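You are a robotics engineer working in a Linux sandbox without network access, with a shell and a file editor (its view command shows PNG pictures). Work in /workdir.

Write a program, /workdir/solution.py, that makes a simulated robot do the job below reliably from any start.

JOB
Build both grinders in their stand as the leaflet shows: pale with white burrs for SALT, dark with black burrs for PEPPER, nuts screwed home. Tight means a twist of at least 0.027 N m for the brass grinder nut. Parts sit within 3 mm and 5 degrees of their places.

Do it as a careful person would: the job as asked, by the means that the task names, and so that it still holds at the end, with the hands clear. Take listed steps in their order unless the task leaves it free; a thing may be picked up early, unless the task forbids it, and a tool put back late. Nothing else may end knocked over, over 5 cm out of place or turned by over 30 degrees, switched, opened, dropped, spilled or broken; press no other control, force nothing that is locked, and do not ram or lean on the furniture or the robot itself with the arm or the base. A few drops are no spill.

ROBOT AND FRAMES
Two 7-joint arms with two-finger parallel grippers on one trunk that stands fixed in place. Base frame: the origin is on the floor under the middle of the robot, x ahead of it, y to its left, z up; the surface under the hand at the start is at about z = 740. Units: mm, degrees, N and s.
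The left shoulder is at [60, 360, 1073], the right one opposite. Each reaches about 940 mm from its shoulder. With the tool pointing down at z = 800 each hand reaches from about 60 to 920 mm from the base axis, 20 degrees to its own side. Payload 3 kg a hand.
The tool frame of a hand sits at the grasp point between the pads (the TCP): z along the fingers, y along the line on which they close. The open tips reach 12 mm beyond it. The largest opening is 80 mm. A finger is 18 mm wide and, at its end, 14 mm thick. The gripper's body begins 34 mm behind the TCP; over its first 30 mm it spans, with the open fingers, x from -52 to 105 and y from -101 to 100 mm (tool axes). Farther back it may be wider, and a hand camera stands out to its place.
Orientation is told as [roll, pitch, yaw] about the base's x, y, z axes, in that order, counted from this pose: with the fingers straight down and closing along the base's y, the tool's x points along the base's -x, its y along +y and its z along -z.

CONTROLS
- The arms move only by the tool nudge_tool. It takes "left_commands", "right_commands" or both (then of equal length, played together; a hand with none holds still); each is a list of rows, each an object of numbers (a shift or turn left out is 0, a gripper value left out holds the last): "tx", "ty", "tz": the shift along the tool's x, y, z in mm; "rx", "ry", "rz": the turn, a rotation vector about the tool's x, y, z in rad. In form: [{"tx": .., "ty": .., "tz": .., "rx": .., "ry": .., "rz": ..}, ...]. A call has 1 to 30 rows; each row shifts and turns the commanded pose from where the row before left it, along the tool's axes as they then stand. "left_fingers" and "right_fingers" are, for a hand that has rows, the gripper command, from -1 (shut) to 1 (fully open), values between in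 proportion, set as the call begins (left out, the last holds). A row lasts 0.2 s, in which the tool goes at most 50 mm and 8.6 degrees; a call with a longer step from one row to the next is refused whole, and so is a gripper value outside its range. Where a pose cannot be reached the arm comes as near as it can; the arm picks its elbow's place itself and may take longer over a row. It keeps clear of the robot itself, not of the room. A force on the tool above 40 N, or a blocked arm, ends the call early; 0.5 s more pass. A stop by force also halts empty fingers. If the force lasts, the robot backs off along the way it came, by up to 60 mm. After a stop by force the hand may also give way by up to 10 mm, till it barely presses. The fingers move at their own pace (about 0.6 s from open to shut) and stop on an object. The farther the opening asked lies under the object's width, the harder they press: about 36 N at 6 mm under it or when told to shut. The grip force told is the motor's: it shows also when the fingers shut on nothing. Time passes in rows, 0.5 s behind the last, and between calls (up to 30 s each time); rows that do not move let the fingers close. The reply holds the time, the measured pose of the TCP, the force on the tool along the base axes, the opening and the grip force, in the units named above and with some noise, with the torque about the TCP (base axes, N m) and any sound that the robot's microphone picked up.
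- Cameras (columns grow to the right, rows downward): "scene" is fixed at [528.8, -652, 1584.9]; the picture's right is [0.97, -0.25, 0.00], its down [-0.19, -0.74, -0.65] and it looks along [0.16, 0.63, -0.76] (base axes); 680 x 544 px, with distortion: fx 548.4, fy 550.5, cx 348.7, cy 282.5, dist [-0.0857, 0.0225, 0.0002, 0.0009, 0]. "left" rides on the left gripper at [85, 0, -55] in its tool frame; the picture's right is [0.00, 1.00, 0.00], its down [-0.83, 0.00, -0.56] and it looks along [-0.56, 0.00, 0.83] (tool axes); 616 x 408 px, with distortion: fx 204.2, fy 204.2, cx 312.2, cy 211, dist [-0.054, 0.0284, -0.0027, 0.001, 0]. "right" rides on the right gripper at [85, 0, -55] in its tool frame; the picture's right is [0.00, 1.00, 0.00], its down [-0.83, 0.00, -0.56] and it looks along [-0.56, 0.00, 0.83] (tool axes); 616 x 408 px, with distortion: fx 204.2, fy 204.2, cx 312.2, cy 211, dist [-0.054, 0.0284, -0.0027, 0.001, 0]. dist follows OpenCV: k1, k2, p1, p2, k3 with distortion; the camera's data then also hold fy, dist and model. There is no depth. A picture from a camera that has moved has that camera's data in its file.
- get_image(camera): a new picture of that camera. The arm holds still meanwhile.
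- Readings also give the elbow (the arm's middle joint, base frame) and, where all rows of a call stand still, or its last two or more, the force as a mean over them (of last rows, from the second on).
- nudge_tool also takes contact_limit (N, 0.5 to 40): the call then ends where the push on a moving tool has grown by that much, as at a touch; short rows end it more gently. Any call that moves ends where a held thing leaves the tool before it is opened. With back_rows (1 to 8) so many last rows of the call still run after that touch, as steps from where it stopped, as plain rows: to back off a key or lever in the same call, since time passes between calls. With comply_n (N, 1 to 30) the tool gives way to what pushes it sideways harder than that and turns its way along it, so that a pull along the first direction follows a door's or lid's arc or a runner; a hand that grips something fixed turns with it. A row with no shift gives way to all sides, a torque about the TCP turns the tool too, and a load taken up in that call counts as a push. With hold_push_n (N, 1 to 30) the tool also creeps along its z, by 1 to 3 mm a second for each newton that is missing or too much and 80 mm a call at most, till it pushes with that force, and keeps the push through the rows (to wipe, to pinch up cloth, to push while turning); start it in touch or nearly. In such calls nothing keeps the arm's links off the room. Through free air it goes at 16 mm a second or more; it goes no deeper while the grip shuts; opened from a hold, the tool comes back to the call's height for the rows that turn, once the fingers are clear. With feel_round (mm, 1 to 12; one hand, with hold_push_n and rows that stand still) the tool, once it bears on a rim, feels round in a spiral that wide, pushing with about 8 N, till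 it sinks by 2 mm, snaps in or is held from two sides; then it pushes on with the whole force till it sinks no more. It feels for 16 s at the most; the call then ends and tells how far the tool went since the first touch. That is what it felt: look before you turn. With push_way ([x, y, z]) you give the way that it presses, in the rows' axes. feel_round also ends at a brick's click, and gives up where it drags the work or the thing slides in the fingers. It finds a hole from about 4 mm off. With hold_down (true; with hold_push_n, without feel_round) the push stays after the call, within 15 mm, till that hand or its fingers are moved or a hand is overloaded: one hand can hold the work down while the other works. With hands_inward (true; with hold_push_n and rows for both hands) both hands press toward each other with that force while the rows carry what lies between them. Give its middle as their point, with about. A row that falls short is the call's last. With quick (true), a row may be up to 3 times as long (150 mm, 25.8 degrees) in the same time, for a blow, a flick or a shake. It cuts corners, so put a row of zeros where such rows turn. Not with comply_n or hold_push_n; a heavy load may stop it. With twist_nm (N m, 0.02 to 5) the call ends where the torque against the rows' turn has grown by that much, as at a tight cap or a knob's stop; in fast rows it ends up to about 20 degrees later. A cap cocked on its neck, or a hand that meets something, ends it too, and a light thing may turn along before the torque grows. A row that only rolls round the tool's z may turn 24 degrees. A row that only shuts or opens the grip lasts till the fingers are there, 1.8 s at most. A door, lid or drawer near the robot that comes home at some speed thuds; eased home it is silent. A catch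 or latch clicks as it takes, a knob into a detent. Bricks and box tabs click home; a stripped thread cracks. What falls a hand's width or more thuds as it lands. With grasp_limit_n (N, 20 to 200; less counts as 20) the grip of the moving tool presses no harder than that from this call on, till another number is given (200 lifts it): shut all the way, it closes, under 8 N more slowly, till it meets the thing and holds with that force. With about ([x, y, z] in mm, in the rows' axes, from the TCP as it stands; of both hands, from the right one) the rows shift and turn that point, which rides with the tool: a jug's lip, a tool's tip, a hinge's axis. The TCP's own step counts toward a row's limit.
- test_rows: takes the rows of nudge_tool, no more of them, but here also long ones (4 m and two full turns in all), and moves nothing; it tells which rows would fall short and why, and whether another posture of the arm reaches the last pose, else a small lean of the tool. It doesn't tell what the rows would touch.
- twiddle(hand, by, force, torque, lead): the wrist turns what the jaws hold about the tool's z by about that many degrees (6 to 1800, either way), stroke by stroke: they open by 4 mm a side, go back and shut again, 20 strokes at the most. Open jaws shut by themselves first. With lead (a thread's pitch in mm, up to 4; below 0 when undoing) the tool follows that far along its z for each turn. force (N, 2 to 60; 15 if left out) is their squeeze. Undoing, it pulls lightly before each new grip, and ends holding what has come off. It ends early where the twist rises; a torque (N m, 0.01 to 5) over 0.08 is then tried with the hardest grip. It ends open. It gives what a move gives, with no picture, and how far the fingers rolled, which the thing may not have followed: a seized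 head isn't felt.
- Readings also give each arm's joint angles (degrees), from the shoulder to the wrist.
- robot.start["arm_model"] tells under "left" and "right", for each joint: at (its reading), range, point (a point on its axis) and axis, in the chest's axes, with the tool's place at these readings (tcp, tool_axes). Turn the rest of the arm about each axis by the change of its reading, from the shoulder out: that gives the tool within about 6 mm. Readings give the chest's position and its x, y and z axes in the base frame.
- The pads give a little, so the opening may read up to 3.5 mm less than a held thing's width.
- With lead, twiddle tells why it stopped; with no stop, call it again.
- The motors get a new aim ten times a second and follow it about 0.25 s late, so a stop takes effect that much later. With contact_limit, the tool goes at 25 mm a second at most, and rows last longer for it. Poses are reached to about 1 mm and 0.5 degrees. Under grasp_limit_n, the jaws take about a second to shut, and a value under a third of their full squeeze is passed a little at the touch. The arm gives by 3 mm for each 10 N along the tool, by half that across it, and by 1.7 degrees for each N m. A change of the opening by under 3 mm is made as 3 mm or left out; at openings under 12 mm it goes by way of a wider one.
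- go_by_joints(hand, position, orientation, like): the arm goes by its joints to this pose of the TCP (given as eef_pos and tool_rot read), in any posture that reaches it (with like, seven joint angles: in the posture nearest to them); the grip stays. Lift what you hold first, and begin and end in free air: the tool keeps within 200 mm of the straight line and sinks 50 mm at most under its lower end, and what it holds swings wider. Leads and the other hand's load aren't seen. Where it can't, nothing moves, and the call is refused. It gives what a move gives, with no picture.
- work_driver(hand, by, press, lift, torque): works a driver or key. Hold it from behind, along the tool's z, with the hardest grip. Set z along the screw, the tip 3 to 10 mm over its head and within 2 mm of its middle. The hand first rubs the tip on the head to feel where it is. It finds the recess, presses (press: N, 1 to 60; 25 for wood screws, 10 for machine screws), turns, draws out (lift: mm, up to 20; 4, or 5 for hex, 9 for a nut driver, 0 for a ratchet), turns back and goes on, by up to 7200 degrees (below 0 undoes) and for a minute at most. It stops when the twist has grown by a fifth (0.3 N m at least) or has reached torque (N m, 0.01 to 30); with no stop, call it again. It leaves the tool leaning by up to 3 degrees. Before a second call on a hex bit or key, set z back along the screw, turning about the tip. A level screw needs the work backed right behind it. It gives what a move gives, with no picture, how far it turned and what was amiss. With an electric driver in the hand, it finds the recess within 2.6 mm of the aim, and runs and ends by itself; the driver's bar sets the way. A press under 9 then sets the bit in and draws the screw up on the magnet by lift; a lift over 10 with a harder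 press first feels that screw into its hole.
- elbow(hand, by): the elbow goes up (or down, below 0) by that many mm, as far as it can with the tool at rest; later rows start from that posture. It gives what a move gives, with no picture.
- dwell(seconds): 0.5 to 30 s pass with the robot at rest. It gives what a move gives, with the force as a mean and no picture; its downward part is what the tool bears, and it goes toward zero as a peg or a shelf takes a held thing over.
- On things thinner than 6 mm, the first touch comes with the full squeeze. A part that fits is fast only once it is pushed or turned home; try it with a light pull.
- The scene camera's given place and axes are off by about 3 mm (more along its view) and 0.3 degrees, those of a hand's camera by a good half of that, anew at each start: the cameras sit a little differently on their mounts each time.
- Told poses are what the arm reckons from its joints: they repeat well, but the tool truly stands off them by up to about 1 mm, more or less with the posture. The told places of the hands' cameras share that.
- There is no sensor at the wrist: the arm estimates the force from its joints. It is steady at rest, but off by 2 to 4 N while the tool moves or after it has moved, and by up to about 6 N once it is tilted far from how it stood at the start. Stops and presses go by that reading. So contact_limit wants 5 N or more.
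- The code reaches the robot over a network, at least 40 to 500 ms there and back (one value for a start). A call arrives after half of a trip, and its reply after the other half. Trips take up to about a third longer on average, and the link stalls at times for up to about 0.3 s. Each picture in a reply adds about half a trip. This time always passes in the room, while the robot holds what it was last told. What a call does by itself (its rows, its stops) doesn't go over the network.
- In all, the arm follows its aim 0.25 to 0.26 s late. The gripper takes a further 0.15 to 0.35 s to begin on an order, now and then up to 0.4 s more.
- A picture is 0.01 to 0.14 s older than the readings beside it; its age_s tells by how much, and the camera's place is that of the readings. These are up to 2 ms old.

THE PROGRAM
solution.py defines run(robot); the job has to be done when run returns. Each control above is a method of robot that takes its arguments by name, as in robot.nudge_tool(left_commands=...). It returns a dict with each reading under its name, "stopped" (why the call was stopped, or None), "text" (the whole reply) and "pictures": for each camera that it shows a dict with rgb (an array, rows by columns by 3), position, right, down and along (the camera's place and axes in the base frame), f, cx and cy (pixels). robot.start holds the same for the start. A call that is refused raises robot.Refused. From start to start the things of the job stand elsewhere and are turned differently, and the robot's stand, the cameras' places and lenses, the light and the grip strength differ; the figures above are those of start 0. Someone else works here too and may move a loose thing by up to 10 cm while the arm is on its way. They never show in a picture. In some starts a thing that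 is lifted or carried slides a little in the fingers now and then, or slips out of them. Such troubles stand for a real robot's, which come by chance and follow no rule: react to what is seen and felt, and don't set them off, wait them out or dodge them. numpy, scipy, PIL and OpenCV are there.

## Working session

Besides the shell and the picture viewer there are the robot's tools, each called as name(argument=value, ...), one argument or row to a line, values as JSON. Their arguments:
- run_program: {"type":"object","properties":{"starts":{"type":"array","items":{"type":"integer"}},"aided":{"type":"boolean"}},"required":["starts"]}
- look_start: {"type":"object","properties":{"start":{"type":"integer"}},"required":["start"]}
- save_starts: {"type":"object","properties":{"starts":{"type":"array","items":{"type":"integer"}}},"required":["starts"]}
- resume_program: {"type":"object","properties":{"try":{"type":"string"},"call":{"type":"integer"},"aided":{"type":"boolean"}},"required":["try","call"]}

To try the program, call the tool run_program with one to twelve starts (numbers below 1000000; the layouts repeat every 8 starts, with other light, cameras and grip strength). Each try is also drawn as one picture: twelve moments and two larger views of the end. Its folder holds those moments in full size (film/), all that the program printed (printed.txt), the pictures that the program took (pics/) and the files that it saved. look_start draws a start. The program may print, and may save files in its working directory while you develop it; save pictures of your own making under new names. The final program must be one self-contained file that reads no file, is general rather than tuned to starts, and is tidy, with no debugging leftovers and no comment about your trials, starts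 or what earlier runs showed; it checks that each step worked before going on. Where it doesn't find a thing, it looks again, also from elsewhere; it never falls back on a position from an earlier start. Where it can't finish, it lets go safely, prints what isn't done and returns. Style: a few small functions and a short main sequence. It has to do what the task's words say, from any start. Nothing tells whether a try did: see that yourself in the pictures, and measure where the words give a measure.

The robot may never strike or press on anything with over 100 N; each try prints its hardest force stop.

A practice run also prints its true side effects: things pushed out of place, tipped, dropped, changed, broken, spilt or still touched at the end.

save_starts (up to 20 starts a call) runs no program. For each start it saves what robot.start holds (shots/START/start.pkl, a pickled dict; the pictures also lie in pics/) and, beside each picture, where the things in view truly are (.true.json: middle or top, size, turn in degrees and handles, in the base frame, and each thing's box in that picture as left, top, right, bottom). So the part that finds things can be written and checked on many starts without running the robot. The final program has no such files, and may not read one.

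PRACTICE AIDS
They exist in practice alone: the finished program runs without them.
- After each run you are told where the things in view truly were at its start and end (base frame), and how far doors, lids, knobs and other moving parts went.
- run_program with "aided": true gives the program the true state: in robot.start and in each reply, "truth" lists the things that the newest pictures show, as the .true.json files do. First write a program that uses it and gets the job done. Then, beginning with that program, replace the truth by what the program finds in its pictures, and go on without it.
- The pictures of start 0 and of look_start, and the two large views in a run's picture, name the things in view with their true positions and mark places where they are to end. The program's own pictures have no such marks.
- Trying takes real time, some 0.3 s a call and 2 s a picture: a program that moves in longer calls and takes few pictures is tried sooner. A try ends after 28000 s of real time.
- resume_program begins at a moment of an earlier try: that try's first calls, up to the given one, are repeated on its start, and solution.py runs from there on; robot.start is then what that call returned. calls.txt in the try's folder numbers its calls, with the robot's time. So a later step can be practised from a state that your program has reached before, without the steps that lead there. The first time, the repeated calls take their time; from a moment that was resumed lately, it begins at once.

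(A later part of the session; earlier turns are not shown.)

```bash
cd /workdir && cat dev/job.py
```

```text
NAMES = ('SALT', 'PEPPER')
SURVEY = ((610, 110), (725, 110), (830, 110), (840, 340), (725, 340), (610, 340))
SWEEP = (25, 50, 25, 0, -19, -38, -19, 0)


class Bench:
    """The arms and what is known of the table: the stand, what is built in it, the loose parts and the clutter."""

    def __init__(self, robot):
        readings = dict(robot.start)
        self.arms = [Arm(robot, side, readings) for side in ('left', 'right')]
        self.built, self.tight = [[], []], [False, False]
        self.loose = {}  # the lie of each loose part, by (kind, grinder)
        self.middle = self.yaw = self.clutter = self.scenery = None

    def pocket(self, i):
        return self.middle + turn(self.yaw) @ POCKETS[i]

    def seat(self, kind, i):
        return upright(self.pocket(i), PARTS[kind].seat)

    def due(self, i):
        return next((kind for kind in PARTS if kind not in self.built[i]), None)

    def missing(self):
        return [(kind, i) for kind in PARTS for i in (0, 1) if kind not in self.built[i] and (kind, i) not in self.loose]

    def obstacles(self, but_part=None, but_pocket=None):
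        """The parts and the stand as upright cylinders (x, y, radius, top)."""
        found = [columns(kind, lie) for (kind, i), lie in self.loose.items() if (kind, i) != but_part]
        found += [columns(kind, self.seat(kind, i)) for i in {0, 1} - {but_pocket} for kind in self.built[i]]
        if but_pocket is None:
            slab = itertools.product(np.linspace(-97, 97, 15), np.linspace(-36, 36, 6), [0])
            found += [(*(self.middle + turn(self.yaw) @ cell)[:2], 10, TABLE + 22) for cell in slab]
        return np.vstack([np.empty((0, 4)), *found])

    def surroundings(self, but_part=None):
        return np.vstack([self.obstacles(but_part), self.clutter])

    def arms_for(self, place):
        """Both arms, first the one on this side of the stand."""
        return self.arms if place[1] > self.middle[1] else self.arms[::-1]

    def make_room_for(self, arm):
        for other in self.arms:
            if other is not arm:
                other.park()

    def overview(self, x, y, z):
        """Pictures of the whole table, from places shifted by x, y and z."""
        for arm in self.arms:
            self.make_room_for(arm)
            for spot in SURVEY:
                yield arm.look_from(np.array([spot[0] + x, (spot[1] + y) * arm.sign, 950 + z, 0, 22]))
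                note('survey', arm)  #D

    def close_ups(self, spot):
        """Pictures of a spot from all round, each from as low as the hand can go."""
        arm, obstacles = self.arms_for(spot)[0], self.surroundings()
        self.make_room_for(arm)
        for angle in (-20, 50, 120, 190):
            poses = [arm.facing(np.r_[spot[:2], z], angle, lean) for z in range(810, 940, 20) for lean in (0, 20, -20, 40)]
            pose = next((pose for pose in poses if arm.can_stand(pose, obstacles)), None)
            if pose is not None:
                yield arm.look_from(pose)
                note('close', arm)  #D
        arm.rise()

    def fitted(self, kind, i, arm=None):
        """Looks at grinder i from the side, and tells whether it has this part."""
        seat, obstacles = self.seat(kind, i), self.surroundings()
        arm = arm or self.arms_for(seat)[0]
        self.make_room_for(arm)
        spot = seat[:3] - 130 * turn(arm.bearing(seat))[:, 0]
        leans = (45, 35) if np.linalg.norm((spot - arm.shoulder)[:2]) > 660 else (38,)
        poses = [arm.facing(at_height(spot, z), 0, lean) for z in np.linspace(seat[2] + 35, HIGH, 8) for lean in leans]
        view = arm.look_from(next((pose for pose in poses if arm.can_stand(pose, obstacles)), poses[-1]))
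        note('check', arm, Key(kind, i))  #D
        arm.rise()
        if arm.twisted:
            arm.park()
        return shows_last(view, self.pocket(i), list(PARTS)[:list(PARTS).index(kind) + 1])

    def survey(self):
        """Looks the table over with both hand cameras, and again from elsewhere if something is missing."""
        for shift in ((0, 0, 0), (-50, -50, 15), (-25, 60, 30)):
            views = list(self.overview(*shift))
            plan = plan_view(views, 18)
            stands = [find_stand(views, plan, self.built)]
            if self.middle is not None:
                stands.append(fit_stand(views, self.middle, self.yaw, self.built))
            middle, yaw, quality = max(stands, key=lambda stand: stand[2])
            if quality > 0.28:
                self.middle, self.yaw = middle, yaw
                self.loose = {key: lie for key, lie in self.loose.items() if present(views, key[0], lie)}
                self.find_missing(views, plan)
                self.mark_clutter(plan)
                note_survey(self, quality)  #D
                for kind, i in self.missing():
                    if self.scenery is not None and self.due(i) == kind and self.fitted(kind, i):
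                        self.built[i].append(kind)
                if not self.missing():
                    break
        if self.middle is None:
            raise Trouble('the stand is not in sight')
        if self.scenery is None:
            standing = np.vstack([columns(kind, lie) for (kind, _), lie in self.loose.items() if kind != 'shaft'])
            self.scenery = cv2.dilate(plan['hidden'], np.ones((5, 5))) * (1 - covered(standing, 8))
            self.pair_off()

    def find_missing(self, views, plan):
        """Gives each missing part the best sighting on a free place. After a mishap it may lie, or be in its grinder."""
        mishap, wanted = self.scenery is not None, self.missing()
        found = [(*sighting, key) for key in wanted for sighting in seen_standing(views, plan, *key)]
        if mishap and wanted:
            low, known = plan_view(views, 12), np.maximum(self.scenery, covered(self.obstacles(), 2))
            found += [(*sighting, key) for key in wanted for sighting in seen_lying(views, low, known, *key)]
        for _, lie, (kind, i) in sorted(found, key=lambda sighting: -sighting[0]):
            spot = middle_of(kind, lie)
            if (kind, i) not in self.loose and gaps(spot[None] * [1, 1, 0], self.obstacles())[0] > size(kind)[0] / 2:
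                self.loose[kind, i] = lie
                if mishap and (kind != 'shaft' or lie[4]):
                    self.inspect((kind, i), nearest(views, spot, 2))

    def inspect(self, key, views=()):
        """Looks closely at how a part lies, and forgets it if it is not there."""
        spot = middle_of(key[0], self.loose[key])
        views = [*views, *self.close_ups(spot)]
        heading = self.loose.pop(key)[3]
        if views:
            lie, quality = examine(views, key[0], spot, heading)
            note_lie(key, lie, quality, len(views))  #D
            if quality > 0.36:
                self.loose[key] = lie

    def pair_off(self):
        """Of two parts that are alike, each grinder gets the one on its side."""
        for kind in ('foot', 'spring', 'nut'):
            if (kind, 0) in self.loose and (kind, 1) in self.loose:
                pair = self.loose[kind, 0], self.loose[kind, 1]
                self.loose[kind, 0], self.loose[kind, 1] = sorted(pair, key=lambda lie: lie[:3] @ turn(self.yaw)[:, 0])

    def mark_clutter(self, plan):
        """Whatever else covers the table is an obstacle, taken to be the taller the wider it is."""
        inset = CELL * cv2.distanceTransform(np.uint8(plan['solid']), cv2.DIST_L2, 3)
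        other = ((inset > 3) & (covered(self.obstacles(), 10) == 0))[::5, ::5]
        inset = inset[::5, ::5][other]
        self.clutter = np.c_[GRID[::5, ::5, :2][other], 8 + 0 * inset, TABLE + (2.5 * inset - 30).clip(20)]

    def free_spots(self, arm):
        """The roomiest places on the table within easy reach of an arm."""
        spots = np.array(list(itertools.product(range(660, 830, 40), range(100, 430, 40), [0]))) * [1, arm.sign, 1]
        return spots[np.argsort(-gaps(spots, self.surroundings()))[:20]]

    def sight_stand(self, views):
        middle, yaw, quality = fit_stand(views, self.middle, self.yaw, self.built)
        note_stand(self, middle, yaw, quality)  #D
        if quality < 0.32:
            raise Trouble('the stand is not where it was')
        self.middle, self.yaw = middle, yaw

    def axis(self, view, i):
        """Where grinder i stands, measured on what is built of it."""
        if not self.built[i]:
            return self.pocket(i)
        move, quality = fit([view], lambda eye: stack_edges(self.built[i], eye), self.pocket(i), [2.5 * X, 2.5 * Y], 5)
        say('     stack', move[:2], round(quality, 2))  #D
        return self.pocket(i) + move[:3] * (quality > 0.35)


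class Carry:
    """One part on its way from the hand's pose take to the pose put, in its grinder or on the table."""

    def __init__(self, bench, arm, key, take, lie, width, opening):
        self.bench, self.arm, self.key, self.take, self.width, self.opening = bench, arm, key, take, width, opening
        self.kind, self.i = key
        self.part, self.fallen = PARTS[self.kind], lie[4] != 0
        self.put = self.high = self.to_table = None
        self.hold_as(take, lie)

    def hold_as(self, pose, lie):
        self.slant = pose[4] + lie[4]  # the hand's lean at which the part is upright
        self.hold = (lie - pose)[:3] @ slanted(*lie[3:])  # from the TCP to the part's underside, in the part's axes

    def part_at(self, pose):
        angles = pose[3], self.slant - pose[4]
        return np.r_[pose[:3] + slanted(*angles) @ self.hold, angles]

    def hand_at(self, lie):
        return np.r_[lie[:3] - slanted(*lie[3:]) @ self.hold, lie[3], (self.slant - lie[4] + 180) % 360 - 180]

    def over(self, axis, height):
        """The hand's pose that has the part upright on axis with its underside at height."""
        return self.hand_at(upright(axis, height, self.put[3]))

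    def aim(self, put, to_table, *others):
        """Takes put as the goal, and tells whether the arm can make the whole way and the other poses."""
        self.put, self.to_table = put, to_table
        below = [pose[2] - self.part_at(pose)[2] for pose in (self.take, put)]
        self.high = max(HIGH, CLEAR + max(*below, depth(put[4]) + 10) + 10 * self.fallen)
        above = at_height(self.take, self.high)
        self.bench.make_room_for(self.arm)
        lookout = [] if to_table else [self.lookout()]
        return self.arm.reaches([above, self.take, above, *lookout, at_height(put, self.high), *others, put])

    def sight(self, lie, span):
        """How the part lies, after checking that neither it nor a neighbour has been moved."""
        view = self.arm.look()
        found, quality = locate([view], self.kind, lie, [span * X, span * Y])
        note('hover' if span > 4 else 'low', self.arm, self, found, quality)  #D
        if quality < 0.28 or any(gone(view, kind, other) for (kind, _), other in self.bench.loose.items()):
            raise Trouble('a part has been moved')
        self.take = shifted(self.take, *(found - lie)[:2])
        return found

    def watch(self):
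        """Measures how the part sits in the fingers, and returns the picture with the part screened off."""
        view = self.arm.look()
        pose = np.r_[view.tcp, self.arm.pose[3:]]
        expected = self.part_at(pose)
        lever = (middle_of(self.kind, expected) - view.tcp) @ turn(pose[3])
        swing = PITCH + np.r_[np.cross([0, np.radians(1), 0], lever), 0, 0, 0]
        lie, quality = locate([view], self.kind, expected, [10 * swing if self.fallen else 1.5 * X, 1.5 * Y], 6)
        slid, better = locate([view], self.kind, shifted(expected, z=-6), [1.5 * Y, 5 * Z], 5)
        note('watch', self.arm, self, lie, quality, slid, better)  #D
        if better > quality + 0.04:
            lie, quality = slid, better
        if quality < 0.25 or not self.arm.holds(self.width):
            raise Trouble('it is not held well')
        self.hold_as(pose, np.r_[lie[:3], pose[3], lie[4]])
        radius, height = size(self.kind)
        view.screens = [(*(lie[:3] + z * slanted(*lie[3:])[:, 2]), radius + 1) for z in np.linspace(0, height, 12)]
        return view

    def pick(self):
        arm, lie = self.arm, self.bench.loose[self.key]
        clear = columns(self.kind, lie)[:, 3].max() + 8 + depth(self.take[4]) - self.take[2]
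        arm.travel(at_height(self.take, HIGH), width=self.opening)
        lie = self.sight(lie, 3 if self.fallen else 7)
        arm.move(shifted(self.take, z=clear), 25)
        self.sight(lie, 1.5 if self.fallen else 3)
        arm.settle(shifted(self.take, z=clear - 4))
        if arm.lower(self.take[2], 4) > 3:
            raise Trouble('the fingers do not get round it')
        arm.grip(0)
        lie, self.take = self.part_at(self.take), arm.pose
        self.hold_as(np.r_[self.take[:3], 0, self.slant - lie[4]], lie)
        self.hold[1] = 0
        say('   grip', arm.width, self.width, self.hold)  #D
        if not self.to_table:
            self.watch()
        elif not arm.holds(self.width, 3 + self.width / 5):
            raise Trouble('it is not held well')
        arm.move(shifted(self.take, z=20), 5)
        maybe_drop(self)  #D
        arm.rise(self.high)

    def lookout(self):
        """A pose from which the camera has the grinder in view, past the part."""
        heading, lean = self.put[3:]
        back = (-75, 0, 0) if lean >= 0 else (60, -70 * self.arm.sign, 0)
        return np.r_[(self.put[:3] + turn(heading) @ back)[:2], self.high, heading, max(lean, -22)]

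    def line_up(self):
        """Brings the part just over what it goes onto, and returns the hand's pose there."""
        arm, bench, entry = self.arm, self.bench, self.part.entry
        arm.travel(self.lookout())
        far = self.watch()
        bench.sight_stand([far])
        axis = bench.axis(far, self.i)
        arm.move(at_height(self.over(axis, 0), self.high))
        arm.move(self.over(axis, entry + 7), 20)
        near = self.watch()
        if entry < 800:
            bench.sight_stand([far, near])
            axis = bench.axis(near, self.i)
        note_axis(self, axis)  #D
        return self.over(axis, entry + 3)

    def push(self, height):
        """Lowers the part, and tells whether its underside got down to height."""
        miss = self.arm.lower(height - 4 - self.hold[2]) - 4
        say('     push', round(miss, 1), self.arm.pose, self.arm.read('contact_force'))  #D
        return miss < 2

    def insert(self, above):
        """Lowers the part onto the grinder; where it lands on a rim, it tries ever farther to each side."""
        for reach, count in ((0, 1), (1, 6), (2, 8), (3, 12)):
            for angle in np.arange(count) * 360 / count:
                self.arm.settle(shifted(above, *turn(angle)[:2, 0] * reach))
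                if self.push(self.part.stop):
                    return
                self.arm.move(at_height(self.arm.pose, above[2]), 10)
        raise Trouble('it does not go in')

    def key_on(self):
        """Turns the crown to and fro on the shaft until it drops over the square, and lowers it."""
        arm, middle = self.arm, np.r_[self.arm.pose[:3], self.put[3], self.slant]
        for angle in 3 * SWEEP:
            if arm.pose[2] + self.hold[2] < self.part.stop - 3.5:
                break
            arm.press(5, arm.rows([arm.facing(at_height(middle, arm.pose[2]), angle, self.slant)], swing=4))
            say('     key', angle, arm.pose)  #D
        arm.move(at_height(middle, arm.pose[2]))
        if not self.push(self.part.seat):
            raise Trouble('it does not go onto the square')

    def let_go(self):
        self.arm.grip(self.width + 14)
        self.arm.rise()

    def install(self):
        """Puts the part in its grinder and looks whether it is in its place."""
        arm, bench = self.arm, self.bench
        self.insert(self.line_up())
        if self.kind == 'crown':
            self.key_on()
        self.let_go()
        del bench.loose[self.key]
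        if not bench.fitted(*self.key, arm):
            raise Trouble('it is not seen in its place')
        bench.built[self.i].append(self.kind)

    def set_down(self, pose):
        self.arm.travel(at_height(pose, self.high))
        self.arm.move(shifted(pose, z=25), 20)
        self.arm.settle(shifted(pose, z=20))
        self.arm.lower(pose[2] - 3)

    def carry_out(self):
        self.pick()
        if not self.to_table:
            return self.install()
        self.set_down(self.put)
        self.let_go()
        self.bench.loose[self.key] = self.part_at(self.put)
        self.bench.inspect(self.key)

    def give_up(self):
        """Sets the part down where it was, if the hand still has it, and clears the hand."""
        if self.arm.holds(self.width, self.width - 3) and np.linalg.norm(self.arm.pose - self.take) > 3:
            with contextlib.suppress(Trouble):
                self.set_down(self.take)
        self.let_go()
        self.arm.park()


def best_first(options):
    return sorted(options, key=lambda option: -option[0])


def plan_fitting(bench, key):
    """A carry that takes a standing part straight to its grinder, if there is one."""
    (kind, i), lie = key, bench.loose[key]
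    part, opening = PARTS[kind], PARTS[kind].width + 16
    seat = upright(bench.pocket(i), part.seat if kind == 'crown' else part.stop)
    round_part, round_seat = bench.surroundings(key), bench.obstacles(key, i)

    def roomy_poses(arm, lie, lean, obstacles):
        above = part.tips + 12 * np.cos(np.radians(lean)) + 9 * np.sin(np.radians(lean))
        poses = {angle: arm.facing(shifted(lie, z=above), angle, lean) for angle in range(-20, 200, 10)}
        rooms = {angle: arm.room(pose, opening, obstacles) for angle, pose in poses.items()}
        return best_first((room - abs(angle) / 50, poses[angle]) for angle, room in rooms.items() if room > 0)[:3]

    for arm in bench.arms_for(lie):
        options = []
        for lean in range(part.leans[0], part.leans[2] + 1, 5):
            takes, puts = roomy_poses(arm, lie, lean, round_part), roomy_poses(arm, seat, lean, round_seat)
            for (a, take), (b, put) in itertools.product(takes, puts):
                ends = [arm.facing(shifted(put, z=37), angle, lean) for angle in (min(SWEEP), max(SWEEP)) if kind == 'crown']
                if arm.spans(*ends):
                    options.append((min(a, b) + (a + b) / 10 - abs(lean - part.leans[1]) / 12, take, put, ends))
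        for _, take, put, ends in best_first(options)[:60]:
            carry = Carry(bench, arm, key, take, upright(lie, lie[2], take[3]), part.width, opening)
            if carry.aim(put, False, *ends):
                return carry


def grasps(bench, arm, key):
    """The ways to take a part across its axis however it lies, as (merit, carry). The jaws line up a slender part."""
    kind, lie = key[0], bench.loose[key]
    up, own, others = slanted(*lie[3:])[:, 2], columns(kind, lie), bench.surroundings(key)
    most_skew = 0.65 if size(kind)[1] > 3 * size(kind)[0] else 0.1
    for height, angle, lean in itertools.product(GRIPS[kind], range(-20, 280, 10), range(-35, 51, 5)):
        point = lie[:3] + height * up
        take = arm.facing(np.r_[point[:2], max(point[2], TABLE + 1.5 + depth(lean))], angle, lean)
        ahead, skew, _ = up @ turn(take[3])
        if abs(skew) < most_skew and take[2] - point[2] < 13:
            width = 2 * max(radius for radius, level in sections(kind) if abs(level - height) < 8)
            opening = min(80, (width + 20 * abs(skew)) / np.sqrt(1 - skew ** 2) + 10)
            if arm.room(take, opening, own) > 0 and (room := arm.room(take, opening, others)) > 0:
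                angles = take[3], np.degrees(np.arctan2(ahead, up[2]))
                lined_up = np.r_[point - height * slanted(*angles)[:, 2], angles]
                merit = min(room, 8) - 12 * abs(skew) - (take[2] - point[2]) / 4 - abs(lean - 10) / 40 - angle / 200
                merit -= abs(height - size(kind)[1] / 2) / 12
                yield merit, Carry(bench, arm, key, take, lined_up, width, opening)


def landings(bench, carry, tilt):
    """The hand's poses that put a part down at this tilt on a free spot; a shaft can only stand in its foot."""
    arm, obstacles = carry.arm, bench.surroundings(carry.key)
    if carry.kind == 'shaft' and tilt == 0:
        poses = [carry.hand_at(arm.facing(bench.seat(*carry.key), angle, 0)) for angle in range(100, 270, 10)]
        rooms = [(arm.room(pose, carry.opening, obstacles) - abs(k - 8) / 5, pose) for k, pose in enumerate(poses)]
        yield from [pose for room, pose in best_first(rooms) if room > 3]
        return
    angles = sorted(range(0, 181, 30), key=lambda angle: abs(angle - 90 - (tilt if carry.kind == 'shaft' else 0)))
    for spot, angle in itertools.product(bench.free_spots(arm), angles):
        lie = resting(carry.kind, spot, arm.bearing(spot) + arm.sign * angle, tilt)
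        pose, body = carry.hand_at(lie), columns(carry.kind, lie)
        pose[2] = max(pose[2], TABLE + 1.5 + depth(pose[4]))
        if (gaps(body * [1, 1, 0, 0], obstacles) - body[:, 2]).min() > 20 and arm.room(pose, carry.width + 14, obstacles) > 8:
            yield pose


def plan_rescue(bench, key):
    """A carry that stands a part up, or turns it part of the way, or at least takes it to a free spot."""
    options = []
    for rank, arm in enumerate(bench.arms_for(bench.loose[key])):
        for merit, carry in grasps(bench, arm, key):
            now = carry.slant - carry.take[4]
            tilts = (94, -94) if carry.kind == 'shaft' else (0, 7, -7, 14, -14, 90, -90, 97, -97, 104, -104, now)
            if carry.kind == 'shaft' and -60 <= carry.slant <= -35 and carry.hold[2] < -100:
                options.append((merit - 6 * rank, carry, 0))
            for tilt in tilts:
                pose = carry.hand_at(resting(carry.kind, np.zeros(2), 0, tilt))
                fall = max(0, TABLE + 1.5 + depth(pose[4]) - pose[2])
                if fall < 4 and -55 < pose[4] < 62:
                    options.append((merit - 6 * rank - fall / 2 - abs(tilt) / 4, carry, tilt))
    for _, carry, tilt in best_first(options)[:40]:
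        for put in itertools.islice(landings(bench, carry, tilt), 3):
            if carry.aim(put, carry.kind != 'shaft' or tilt != 0):
                return carry


def plan_next(bench, key):
    """The next carry on the way to fitting a part: its own, or one that clears a neighbour away."""
    def distance(other):
        body = columns(key[0], bench.loose[key])
        return (gaps(body * [1, 1, 0, 0], columns(other[0], bench.loose[other])) - body[:, 2]).min()

    if bench.loose[key][4] == 0 and (carry := plan_fitting(bench, key)):
        return carry
    for other in sorted(bench.loose, key=distance)[:4]:
        if distance(other) < 50 and (other[0] != 'shaft' or bench.loose[other][4]) and (carry := plan_rescue(bench, other)):
            return carry


def fit_part(bench, kind, i):
    """Puts one part in its place; after a mishap it looks the table over and starts anew."""
    for _ in range(10):
        if (kind, i) in bench.missing():
            bench.survey()
        if kind in bench.built[i]:
            return
        if (kind, i) not in bench.loose:
            raise Trouble(f'the {kind} for {NAMES[i]} is not in sight')
        carry = plan_next(bench, (kind, i))
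        if carry is None:
            print(f'The {kind} for {NAMES[i]}: no hand gets at it')
            say('!! TROUBLE no plan')  #D
            del bench.loose[kind, i]
            continue
        say('PLAN', carry.key, carry.arm.side, carry.take, carry.put, 'table' * carry.to_table, carry.hold, round(carry.slant))  #D
        try:
            carry.carry_out()
        except Trouble as trouble:
            print(f'The {carry.kind} for {NAMES[carry.i]}: {trouble}')
            say('!! TROUBLE', trouble)  #D
            carry.give_up()
            bench.loose.pop(carry.key, None)
            bench.survey()
    if kind not in bench.built[i]:
        raise Trouble(f'the {kind} for {NAMES[i]} could not be fitted')


@contextlib.contextmanager
def crown_held(arm, axis, heading):
    """Holds the crown from the side, with the fingers pointing along heading, so that the shaft cannot turn."""
    pose = np.r_[axis[:2], 872, heading + 180 * arm.sign, -84]
    along = np.r_[frame(*pose[3:])[:, 2], 0, 0]
    before = pose - 98 * along
    arm.travel(at_height(arm.home, ALOFT), width=78)
    arm.swing_to(at_height(before, ALOFT), [95, 90, -75, 80, -40, 40, 95])
    try:
        arm.move(before, 25)
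        arm.settle(pose - 43 * along)
        arm.move(pose - 8 * along, 6, contact_limit=7)
        arm.grip(0, grasp_limit_n=20)
        say('     holds', arm.pose, arm.width, arm.read('gripper_force'), arm.read('joint angles'))  #D
        if not arm.holds(PARTS['crown'].width):
            raise Trouble('the crown is not held')
        yield
    finally:
        arm.grip(78, grasp_limit_n=200)
        arm.move(before, 15)
        arm.swing_home()


def turn_nut(arm, pose):
    """Turns the nut stroke by stroke until it is tight twice running. A leaning hand makes short strokes."""
    stroke = 150 if pose[4] < 4 else 50
    stops = 0
    for _ in range(3600 // stroke):
        arm.roll_to(pose, -stroke / 2 - arm.sign * (stroke - 50) / 2)
        stopped = arm.call('twiddle', hand=arm.side, by=stroke, lead=0.8, torque=0.07)
        note_nut(arm, _, stopped)  #D
        stops = stops + 1 if 'twist' in stopped else 0
        if stops == 2:
            return arm.roll_to(pose, 0)
    raise Trouble('it does not come tight')


def screw_down(arm, pose):
    """Brings the hand round the nut, screws it down, and looks whether it has sunk onto the crown."""
    above = at_height(pose, 1040) + (0, 0, 0, 0, 10)
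    try:
        arm.travel(above, width=34)
        arm.settle(at_height(pose, HIGH))
        arm.lower(pose[2], 3)
        lie, quality = locate([arm.look()], 'nut', upright(pose, PARTS['nut'].seat), [3 * X, 3 * Y])
        note('nut', arm, None, lie, quality)  #D
        say('     centre', lie[:2] - pose[:2])  #D
        if quality < 0.3:
            raise Trouble('it is not on the shaft')
        turn_nut(arm, np.r_[lie[:2], pose[2:]])
        lie, quality = locate([arm.look()], 'nut', shifted(lie, z=-3), [5 * Z])
        note('done', arm, None, lie, quality)  #D
        say('     nut at', lie[2])  #D
        if lie[2] > PARTS['nut'].seat - 2.5:
            raise Trouble('it is not down on the crown')
    finally:
        arm.grip(34)
        arm.rise()
        arm.move(above, 25)
        arm.travel(at_height(arm.home, above[2]))
        arm.park()


def screw_home(bench, i):
    """One hand holds the crown while the other screws the nut down."""
    arm, helper = bench.arms_for(bench.pocket(i))
    bench.make_room_for(arm)
    bearing = arm.bearing(bench.pocket(i))
    arm.travel(arm.facing(np.r_[(bench.pocket(i) - 60 * turn(bearing)[:, 0])[:2], HIGH], 0, 15), width=34)
    view = arm.look()
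    note('nutaxis', arm)  #D
    bench.sight_stand([view])
    axis = bench.axis(view, i)
    arm.park()
    poses = [arm.facing(np.r_[axis[:2], 911], 30, lean) for lean in range(32)]
    to_other = (bench.yaw + 180 * i - bearing + 180) % 360 - 180
    with crown_held(helper, axis, bearing + to_other - np.clip(to_other, -90, 90)):
        screw_down(arm, next((pose for pose in poses if arm.spans(pose)), poses[-1]))
    bench.tight[i] = True


def close_grinder(bench, i):
    """Puts the nut on and screws it home; after a mishap it looks where the nut is and starts anew."""
    for _ in range(3):
        fit_part(bench, 'nut', i)
        try:
            return screw_home(bench, i)
        except Trouble as trouble:
            print(f'The nut for {NAMES[i]}: {trouble}')
            say('!! TROUBLE', trouble)  #D
            if not bench.fitted('nut', i):
                bench.built[i].remove('nut')


def build(bench):
    bench.survey()
    for kind in ('foot', 'shaft', 'ring', 'spring', 'body', 'crown'):
        for i in (1, 0) if kind == 'body' else (0, 1):
            fit_part(bench, kind, i)
    for i in (0, 1):
        close_grinder(bench, i)


def run(robot):
    bench = Bench(robot)
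    try:
        build(bench)
    except Trouble as trouble:
        print('Stopped:', trouble)
    for arm in bench.arms:
        with contextlib.suppress(Trouble):
            arm.park()
    for name, built, tight in zip(NAMES, bench.built, bench.tight):
        missing = [f'{kind} not fitted' for kind in PARTS if kind not in built] + ['nut not tight'] * (not tight)
        print(f'{name}:', ', '.join(missing) or 'built')
```

```bash
cd /workdir && cat dev/tail.py dev/clean.py dev/fake.py dev/harness.py dev/sub.py dev/sheet.py dev/build.sh dev/final.sh; cat /tmp/u1.py /tmp/u2.py; ls runs | tail -60
```

```text
import pickle
np.set_printoptions(precision=1, suppress=True, linewidth=200)
LOG = []; CLOCK = [0]
TRUE = {'foot':['grinder foot']*2,'shaft':['white burr shaft','black burr shaft'],'ring':['white burr ring','black burr ring'],'spring':['grinder spring']*2,'body':['pale grinder body','dark grinder body'],'crown':['pale grinder crown','dark grinder crown'],'nut':['brass grinder nut']*2}
SEEN = []; SHOTS = [0]
def say(*a):
    with open('dev.txt', 'a') as f: print(f'{CLOCK[0]:.0f}', *a, file=f)
def trace(arm, c, a):
    r = arm.readings; CLOCK[0] = r['t']
    if r['stopped'] and not ('contact_limit' in a and 'as much as was asked' in r['stopped']) and c != 'twiddle': say('     !! stop', c, r['stopped'][:150])
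    for l in r['text'].split('\n'):
        if 'sound' in l.lower() or 'heard' in l.lower(): say('     !! sound', l[:120])
def truly(truth, name, near):
    c = [t for t in truth or [] if t['name'] == name]
    return min(c, key=lambda t: np.linalg.norm(np.subtract(t['centre'][:2], near[:2]))) if c else None
def note(tag, arm, carry=None, lie=None, q=None, slid=None, better=None):
    e = dict(tag=tag, side=arm.side, truth=arm.truth, pose=arm.pose, axes=arm.axes, width=arm.width, t=CLOCK[0], lie=lie, q=q, slid=slid, better=better, n=SHOTS[0] - 1)
    if carry: e.update(kind=carry.kind, i=carry.i)
    if isinstance(carry, Carry): e.update(hold=carry.hold.copy(), slant=carry.slant)
    LOG.append(e); pickle.dump(LOG, open('log.pkl', 'wb')); SEEN[:] = arm.truth or []
    if lie is None: return
    kind = carry.kind if carry else 'nut'; m = middle_of(kind, lie)
    t = truly(arm.truth, TRUE[kind][carry.i if carry else 0], m)
    s = f'   {tag} q {q:.2f} w {arm.width}' + (f' tilt {lie[4]:.1f}' if abs(lie[4]) > 1.5 else '')
    if slid is not None and better > q + 0.04: s += f' slid {(slid - lie)[:3]} q {better:.2f} !! SLID'
    if t:
        err = m - t['centre']
        s += f" err {err} t{t['tilt']}" + ' !! OFF' * bool(np.linalg.norm(err) > 4 or abs(t['tilt'] - abs(lie[4])) > 5)
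    say(s)
def note_lie(key, lie, q, n):
    m = middle_of(key[0], lie); t = truly(SEEN, TRUE[key[0]][key[1]], m)
    say('   INSPECT', key, m, lie[3:], f'q {q:.2f} views {n}', t and f"err {m - t['centre']} true tilt {t['tilt']}")
def note_survey(bench, q):
    T = [t for e in LOG[-12:] for t in e['truth'] or []]
    errs = {k: round(float(np.linalg.norm(np.subtract(t['centre'][:2], middle_of(k[0], b)[:2]))), 1) for k, b in bench.loose.items() if (t := truly(T, TRUE[k[0]][k[1]], middle_of(k[0], b)))}
    say('SURVEY stand', bench.middle, round(bench.yaw, 1), round(q, 2), 'max err', max(errs.values(), default=0), 'clutter', len(bench.clutter), *[f'!! MISSING {k}' for k in bench.missing()], *[f'!! WRONG {k} {v}' for k, v in errs.items() if v > 5])
def note_stand(bench, middle, yaw, q):
    say('     stand', (middle - bench.middle)[:2], round(yaw - bench.yaw, 1), round(q, 2))
def note_axis(carry, axis):
    t = truly(SEEN, 'grinder foot', axis)
    if t and carry.kind != 'foot': say('     axis-foot', axis[:2] - t['centre'][:2])
def note_nut(arm, k, stopped):
    r = arm.readings; s = ''
    if (k % 8 == 0 or stopped) and arm.truth:
        arm.look(); note('turn', arm); n = truly(SEEN, 'brass grinder nut', arm.pose)
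        c = min([t for t in SEEN if 'crown' in t['name']], key=lambda t: np.linalg.norm(np.subtract(t['centre'][:2], arm.pose[:2])), default=None)
        s = f"nut {n and (n['centre'], n['yaw'], n['tilt'], n['foot_top_z'])} crown {c and (c['centre'], c['yaw'], c['tilt'])}"
    if s or stopped: say('     twiddle', k, r.get('fingers rolled'), stopped and stopped[:40], arm.pose[:3], s)
class Key(NamedTuple):
    kind: str
    i: int
DROPS = []; RNG = np.random.default_rng(0)
def maybe_drop(c):
    if c.key in DROPS and not c.to_table:
        DROPS.remove(c.key); h = RNG.uniform(60, 120); say('!! TEST DROP', c.key, round(h))
        c.arm.move(shifted(c.take, z=h), 25); c.arm.play(c.arm.rows([c.arm.pose + [RNG.uniform(-25, 5), RNG.uniform(-20, 20), 0, 0, RNG.uniform(*((-30, -5) if c.take[4] > 30 else (5, 30)))]]) + [{}]); c.arm.nudge([{}], c.width + 4); c.arm.nudge([{}], c.width + 14)
        raise Trouble('test drop')
"""Views from the pictures of a run without a log."""
import sys,glob,json,os,cv2,numpy as np
sys.path.insert(0,'/workdir'); sys.path.insert(0,'/workdir/dev')
import solution as S
S.say=lambda *a:None
np.set_printoptions(precision=2,suppress=True,linewidth=200)
CAM=np.array([[0,1,0],[-0.829,0,-0.559],[-0.559,0,0.829]])
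class Run:
    def __init__(s,run):
        s.fs=sorted(glob.glob(f'/workdir/runs/{run}/pics/*.png'),key=lambda f:int(os.path.basename(f).split('_')[0]))
        s.off={};s.cam={}
        for side in ('left','right'):
            p=s.pic(f'/workdir/runs/{run}/pics/000_{side}.png'); axes=np.diag([-1.,1,-1])
            s.cam[side]=np.array([p['right'],p['down'],p['along']])@axes
            s.off[side]=S.camera_offset(S.View(p,np.array(p['position'])-axes@[85,0,-55],axes,80,np.zeros(3)))
    def pic(s,f):
        p=json.load(open(f[:-3]+'json')); p['rgb']=cv2.imread(f)[...,::-1].copy(); p['f']=p.get('f',p.get('fx')); return p
    def view(s,k,opening=80):
        f=s.fs[k]; side='left' if 'left' in os.path.basename(f) else 'right'; p=s.pic(f)
        axes=np.array([p['right'],p['down'],p['along']]).T@s.cam[side]
        v=S.View(p,np.array(p['position'])-axes@[85,0,-55],axes,opening,s.off[side])
        v.pose=np.r_[v.tcp,np.degrees(np.arctan2(axes[0,1],-axes[1,1])),np.degrees(np.arctan2(axes[2,0],-axes[2,2]))]
        return v
def draw(v,kind,lie,colour=(0,0,255),im=None,z=4):
    m=S.middle_of(kind,lie); e=S.part_edges(kind,lie,v.eye-m); e=e[v.shows(m+e[:,:3])]
    if im is None: im=cv2.resize(v.picture['rgb'][...,::-1],None,fx=z,fy=z,interpolation=cv2.INTER_CUBIC)
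    for x,y in v.project(m+e[:,:3]): cv2.circle(im,(int((x+.5)*z),int((y+.5)*z)),1,colour,-1)
    return im
import sys,time; sys.path.insert(0,'/workdir/dev'); sys.path.insert(0,'/workdir')
from ds import *
import solution as S
S.say=lambda *a:None
class A(S.Arm):
    def __init__(s,side): s.side=side; s.sign=1 if side=='left' else -1; s.shoulder=np.array([60,360*s.sign,1073])
    def reaches(s,p): return s.spans(*p)
    def park(s): pass
def bench():
    b=S.Bench.__new__(S.Bench); b.arms=[A('left'),A('right')]; b.built=[[],[]]; b.tight=[False]*2; b.loose={}; b.middle=b.yaw=b.clutter=b.scenery=None
    return b
def sview(e):
    p=pic(e); return S.View(p,np.array(p['position'])-e['axes']@MOUNT[e['side']],e['axes'],e['width'],e['off'])
def build(bench):
    global RNG
    RNG = np.random.default_rng(int(bench.arms[0].robot.start['pictures']['left']['rgb'].sum()))
    keys = [(k, i) for k in KINDS for i in (0, 1)]
    DROPS[:] = [keys[n] for n in RNG.permutation(len(keys))[:NDROPS]]; say('DROPS', DROPS)
    bench.survey(); alive = [0, 1]; bench.fitted('foot', 0)
    for kind in list(PARTS)[:LAST]:
        for i in (1, 0) if kind == 'body' else (0, 1):
            if i in alive:
                try: close_grinder(bench, i) if kind == 'nut' else fit_part(bench, kind, i)
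                except Trouble as t:
                    say('!! DEAD', kind, i, t); print('DEAD', kind, i, t); alive.remove(i)
                    for k in PARTS:
                        if (k, i) in bench.missing(): bench.built[i].append(k) if False else GIVEN.append((k, i))
GIVEN = []
_missing = Bench.missing
Bench.missing = lambda self: [k for k in _missing(self) if k not in GIVEN]
def sub(f,*pairs):
    s=open(f).read()
    for a,b in zip(pairs[::2],pairs[1::2]):
        assert s.count(a)==1,(f,a,s.count(a)); s=s.replace(a,b)
    open(f,'w').write(s)
import sys,glob,json,cv2,numpy as np,os
def sheet(run,lo,hi,out='/tmp/m.png',cols=4,scale=0.65,crop=None):
    fs=[f for f in sorted(glob.glob(f'/workdir/runs/{run}/pics/*.png'),key=lambda f:int(os.path.basename(f).split('_')[0]))][lo:hi]
    ims=[]
    for k,f in enumerate(fs):
        im=cv2.imread(f); j=json.load(open(f[:-3]+'json'))
        if crop: im=im[crop[1]:crop[3],crop[0]:crop[2]]
        im=cv2.resize(im,None,fx=scale,fy=scale,interpolation=cv2.INTER_CUBIC if scale>1 else cv2.INTER_AREA)
        cv2.putText(im,f"{lo+k} {os.path.basename(f)[:-4]} {np.round(j['position']).astype(int).tolist()}",(3,13),0,0.42,(0,255,255),1)
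        ims.append(im)
    ims+= [0*ims[0]]*(-len(ims)%cols)
    cv2.imwrite(out,np.vstack([np.hstack(ims[i:i+cols]) for i in range(0,len(ims),cols)]))
def listing(run):
    fs=[f for f in sorted(glob.glob(f'/workdir/runs/{run}/pics/*.png'),key=lambda f:int(os.path.basename(f).split('_')[0]))]
    T=[l.split() for l in open(f'/workdir/runs/{run}/calls.txt')]; T=[(l[0],l[1]) for l in T if l[3]=='get_image']
    off=len(fs)-len(T)
    return [(k,os.path.basename(f)[:-4],T[k-off] if k>=off else None,np.round(json.load(open(f[:-3]+'json'))['position']).astype(int).tolist()) for k,f in enumerate(fs)]
cd /workdir
cat dev/see.py dev/arm.py dev/job.py dev/tail.py > solution.py
cd /workdir
cat dev/see.py dev/arm.py dev/job.py | grep -v '  #D$' > solution.py
python -c "import solution" && grep -c '' solution.py && grep -nE '#D|say\(|note|trace|truth' solution.py
import sys; sys.path.insert(0,"/workdir/dev")
from clean import *
def scan(run,ks,kind,w,z0):
    R=Run(run); print(R.off); hold=None
    for k in ks:
        v=R.view(k,w)
        if hold is None: hold=np.array([0,0,z0-v.pose[2]])
        lie=np.r_[v.tcp+S.turn(v.pose[3])@hold,v.pose[3],0]
        a,q=S.locate([v],kind,lie,[1.5*S.X,1.5*S.Y],6); b,q2=S.locate([v],kind,S.shifted(lie,z=-6),[1.5*S.Y,5*S.Z],5)
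        print(k,v.pose,'xy',(a-lie)[:3]@S.turn(lie[3]),round(q,2),'slid',(b-lie)[:3]@S.turn(lie[3]),round(q2,2))
        print('   z scan',[(dz,round(float(S.locate([v],kind,S.shifted(lie,z=dz),[1.5*S.Y],4)[1]),2)) for dz in range(2,-20,-1)])
        if k==ks[0]: hold=(a[:3]-v.tcp)@S.turn(v.pose[3])
scan('034_start53',(123,124,125),'nut',19,740)
scan('034_start51',(35,36,37),'shaft',6,747)
scan('034_start51',(29,30,31),'shaft',6,747)
scan('034_start51',(17,18,19),'foot',53,740)
scan('034_start51',(23,24,25),'foot',53,740)
import sys; sys.path.insert(0,"/workdir/dev")
from clean import *
def spot_of(vs):
    A=np.zeros((3,3));b=np.zeros(3)
    for v in vs:
        g=S.likeness(np.log(v.image.clip(.01))@[[1/3,1,-.5],[1/3,0,1],[1/3,-1,-.5]],'brass'); m=np.zeros_like(g); m[160:270,270:360]=1
        im=v.image; g=((im[...,0]/im[...,2])>1.8)*m
        ys,xs=np.nonzero(g); p=v.picture; d=np.array([(xs.mean()-p['cx'])/p['f'],(ys.mean()-p['cy'])/p['fy'],1])@v.frame; d/=np.linalg.norm(d)
        P=np.eye(3)-np.outer(d,d); A+=P; b+=P@v.eye
    return np.linalg.solve(A,b)
sets=[]
for run in ('034_start47','034_start53'):
    R=Run(run); ks=[k for k,f in enumerate(R.fs) if abs(json.load(open(f[:-3]+'json'))['position'][2]-865.5)<2 and k>100]
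    groups=[ks[i:i+4] for i in range(0,len(ks),4)][:12 if '47' in run else 2]
    for g in groups:
        vs=[R.view(k) for k in g]; spot=spot_of(vs); out=[]
        for tilt in (0,46,89,180):
            S.RESTS['nut']=(tilt,); lie,q=S.examine(vs,'nut',spot,0)
            n=sum(len(S.part_edges('nut',lie,v.eye-S.middle_of('nut',lie))) for v in vs)
            out.append(f'{tilt}: t{lie[4]:.0f} q{q:.2f} n{n} e{(q-.2)*n**.5:.1f}')
        top=np.r_[spot[:2],756.]; dark=[float(v.tint((top+np.array([[(0,0,0)]])))[0,0,0]) for v in vs]
        print(run,g,spot.round(),' | '.join(out),np.round(dark,1),flush=True)
025_start13
025_start14
025_start15
025_start8
025_start9
026_start16
026_start17
026_start18
026_start19
026_start20
026_start21
026_start22
026_start23
027_start10
027_start11
027_start12
027_start13
027_start14
027_start15
027_start8
027_start9
028_start16
028_start17
028_start18
028_start19
028_start20
028_start21
028_start22
028_start23
029_start16
029_start17
029_start18
029_start19
029_start20
029_start21
029_start22
029_start23
030_start19
031_start22
032_start17
033_start36
033_start37
033_start38
033_start39
033_start40
033_start41
033_start42
033_start43
034_start44
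034_start45
034_start46
034_start47
034_start48
034_start49
034_start50
034_start51
034_start52
034_start53
034_start54
034_start55
```

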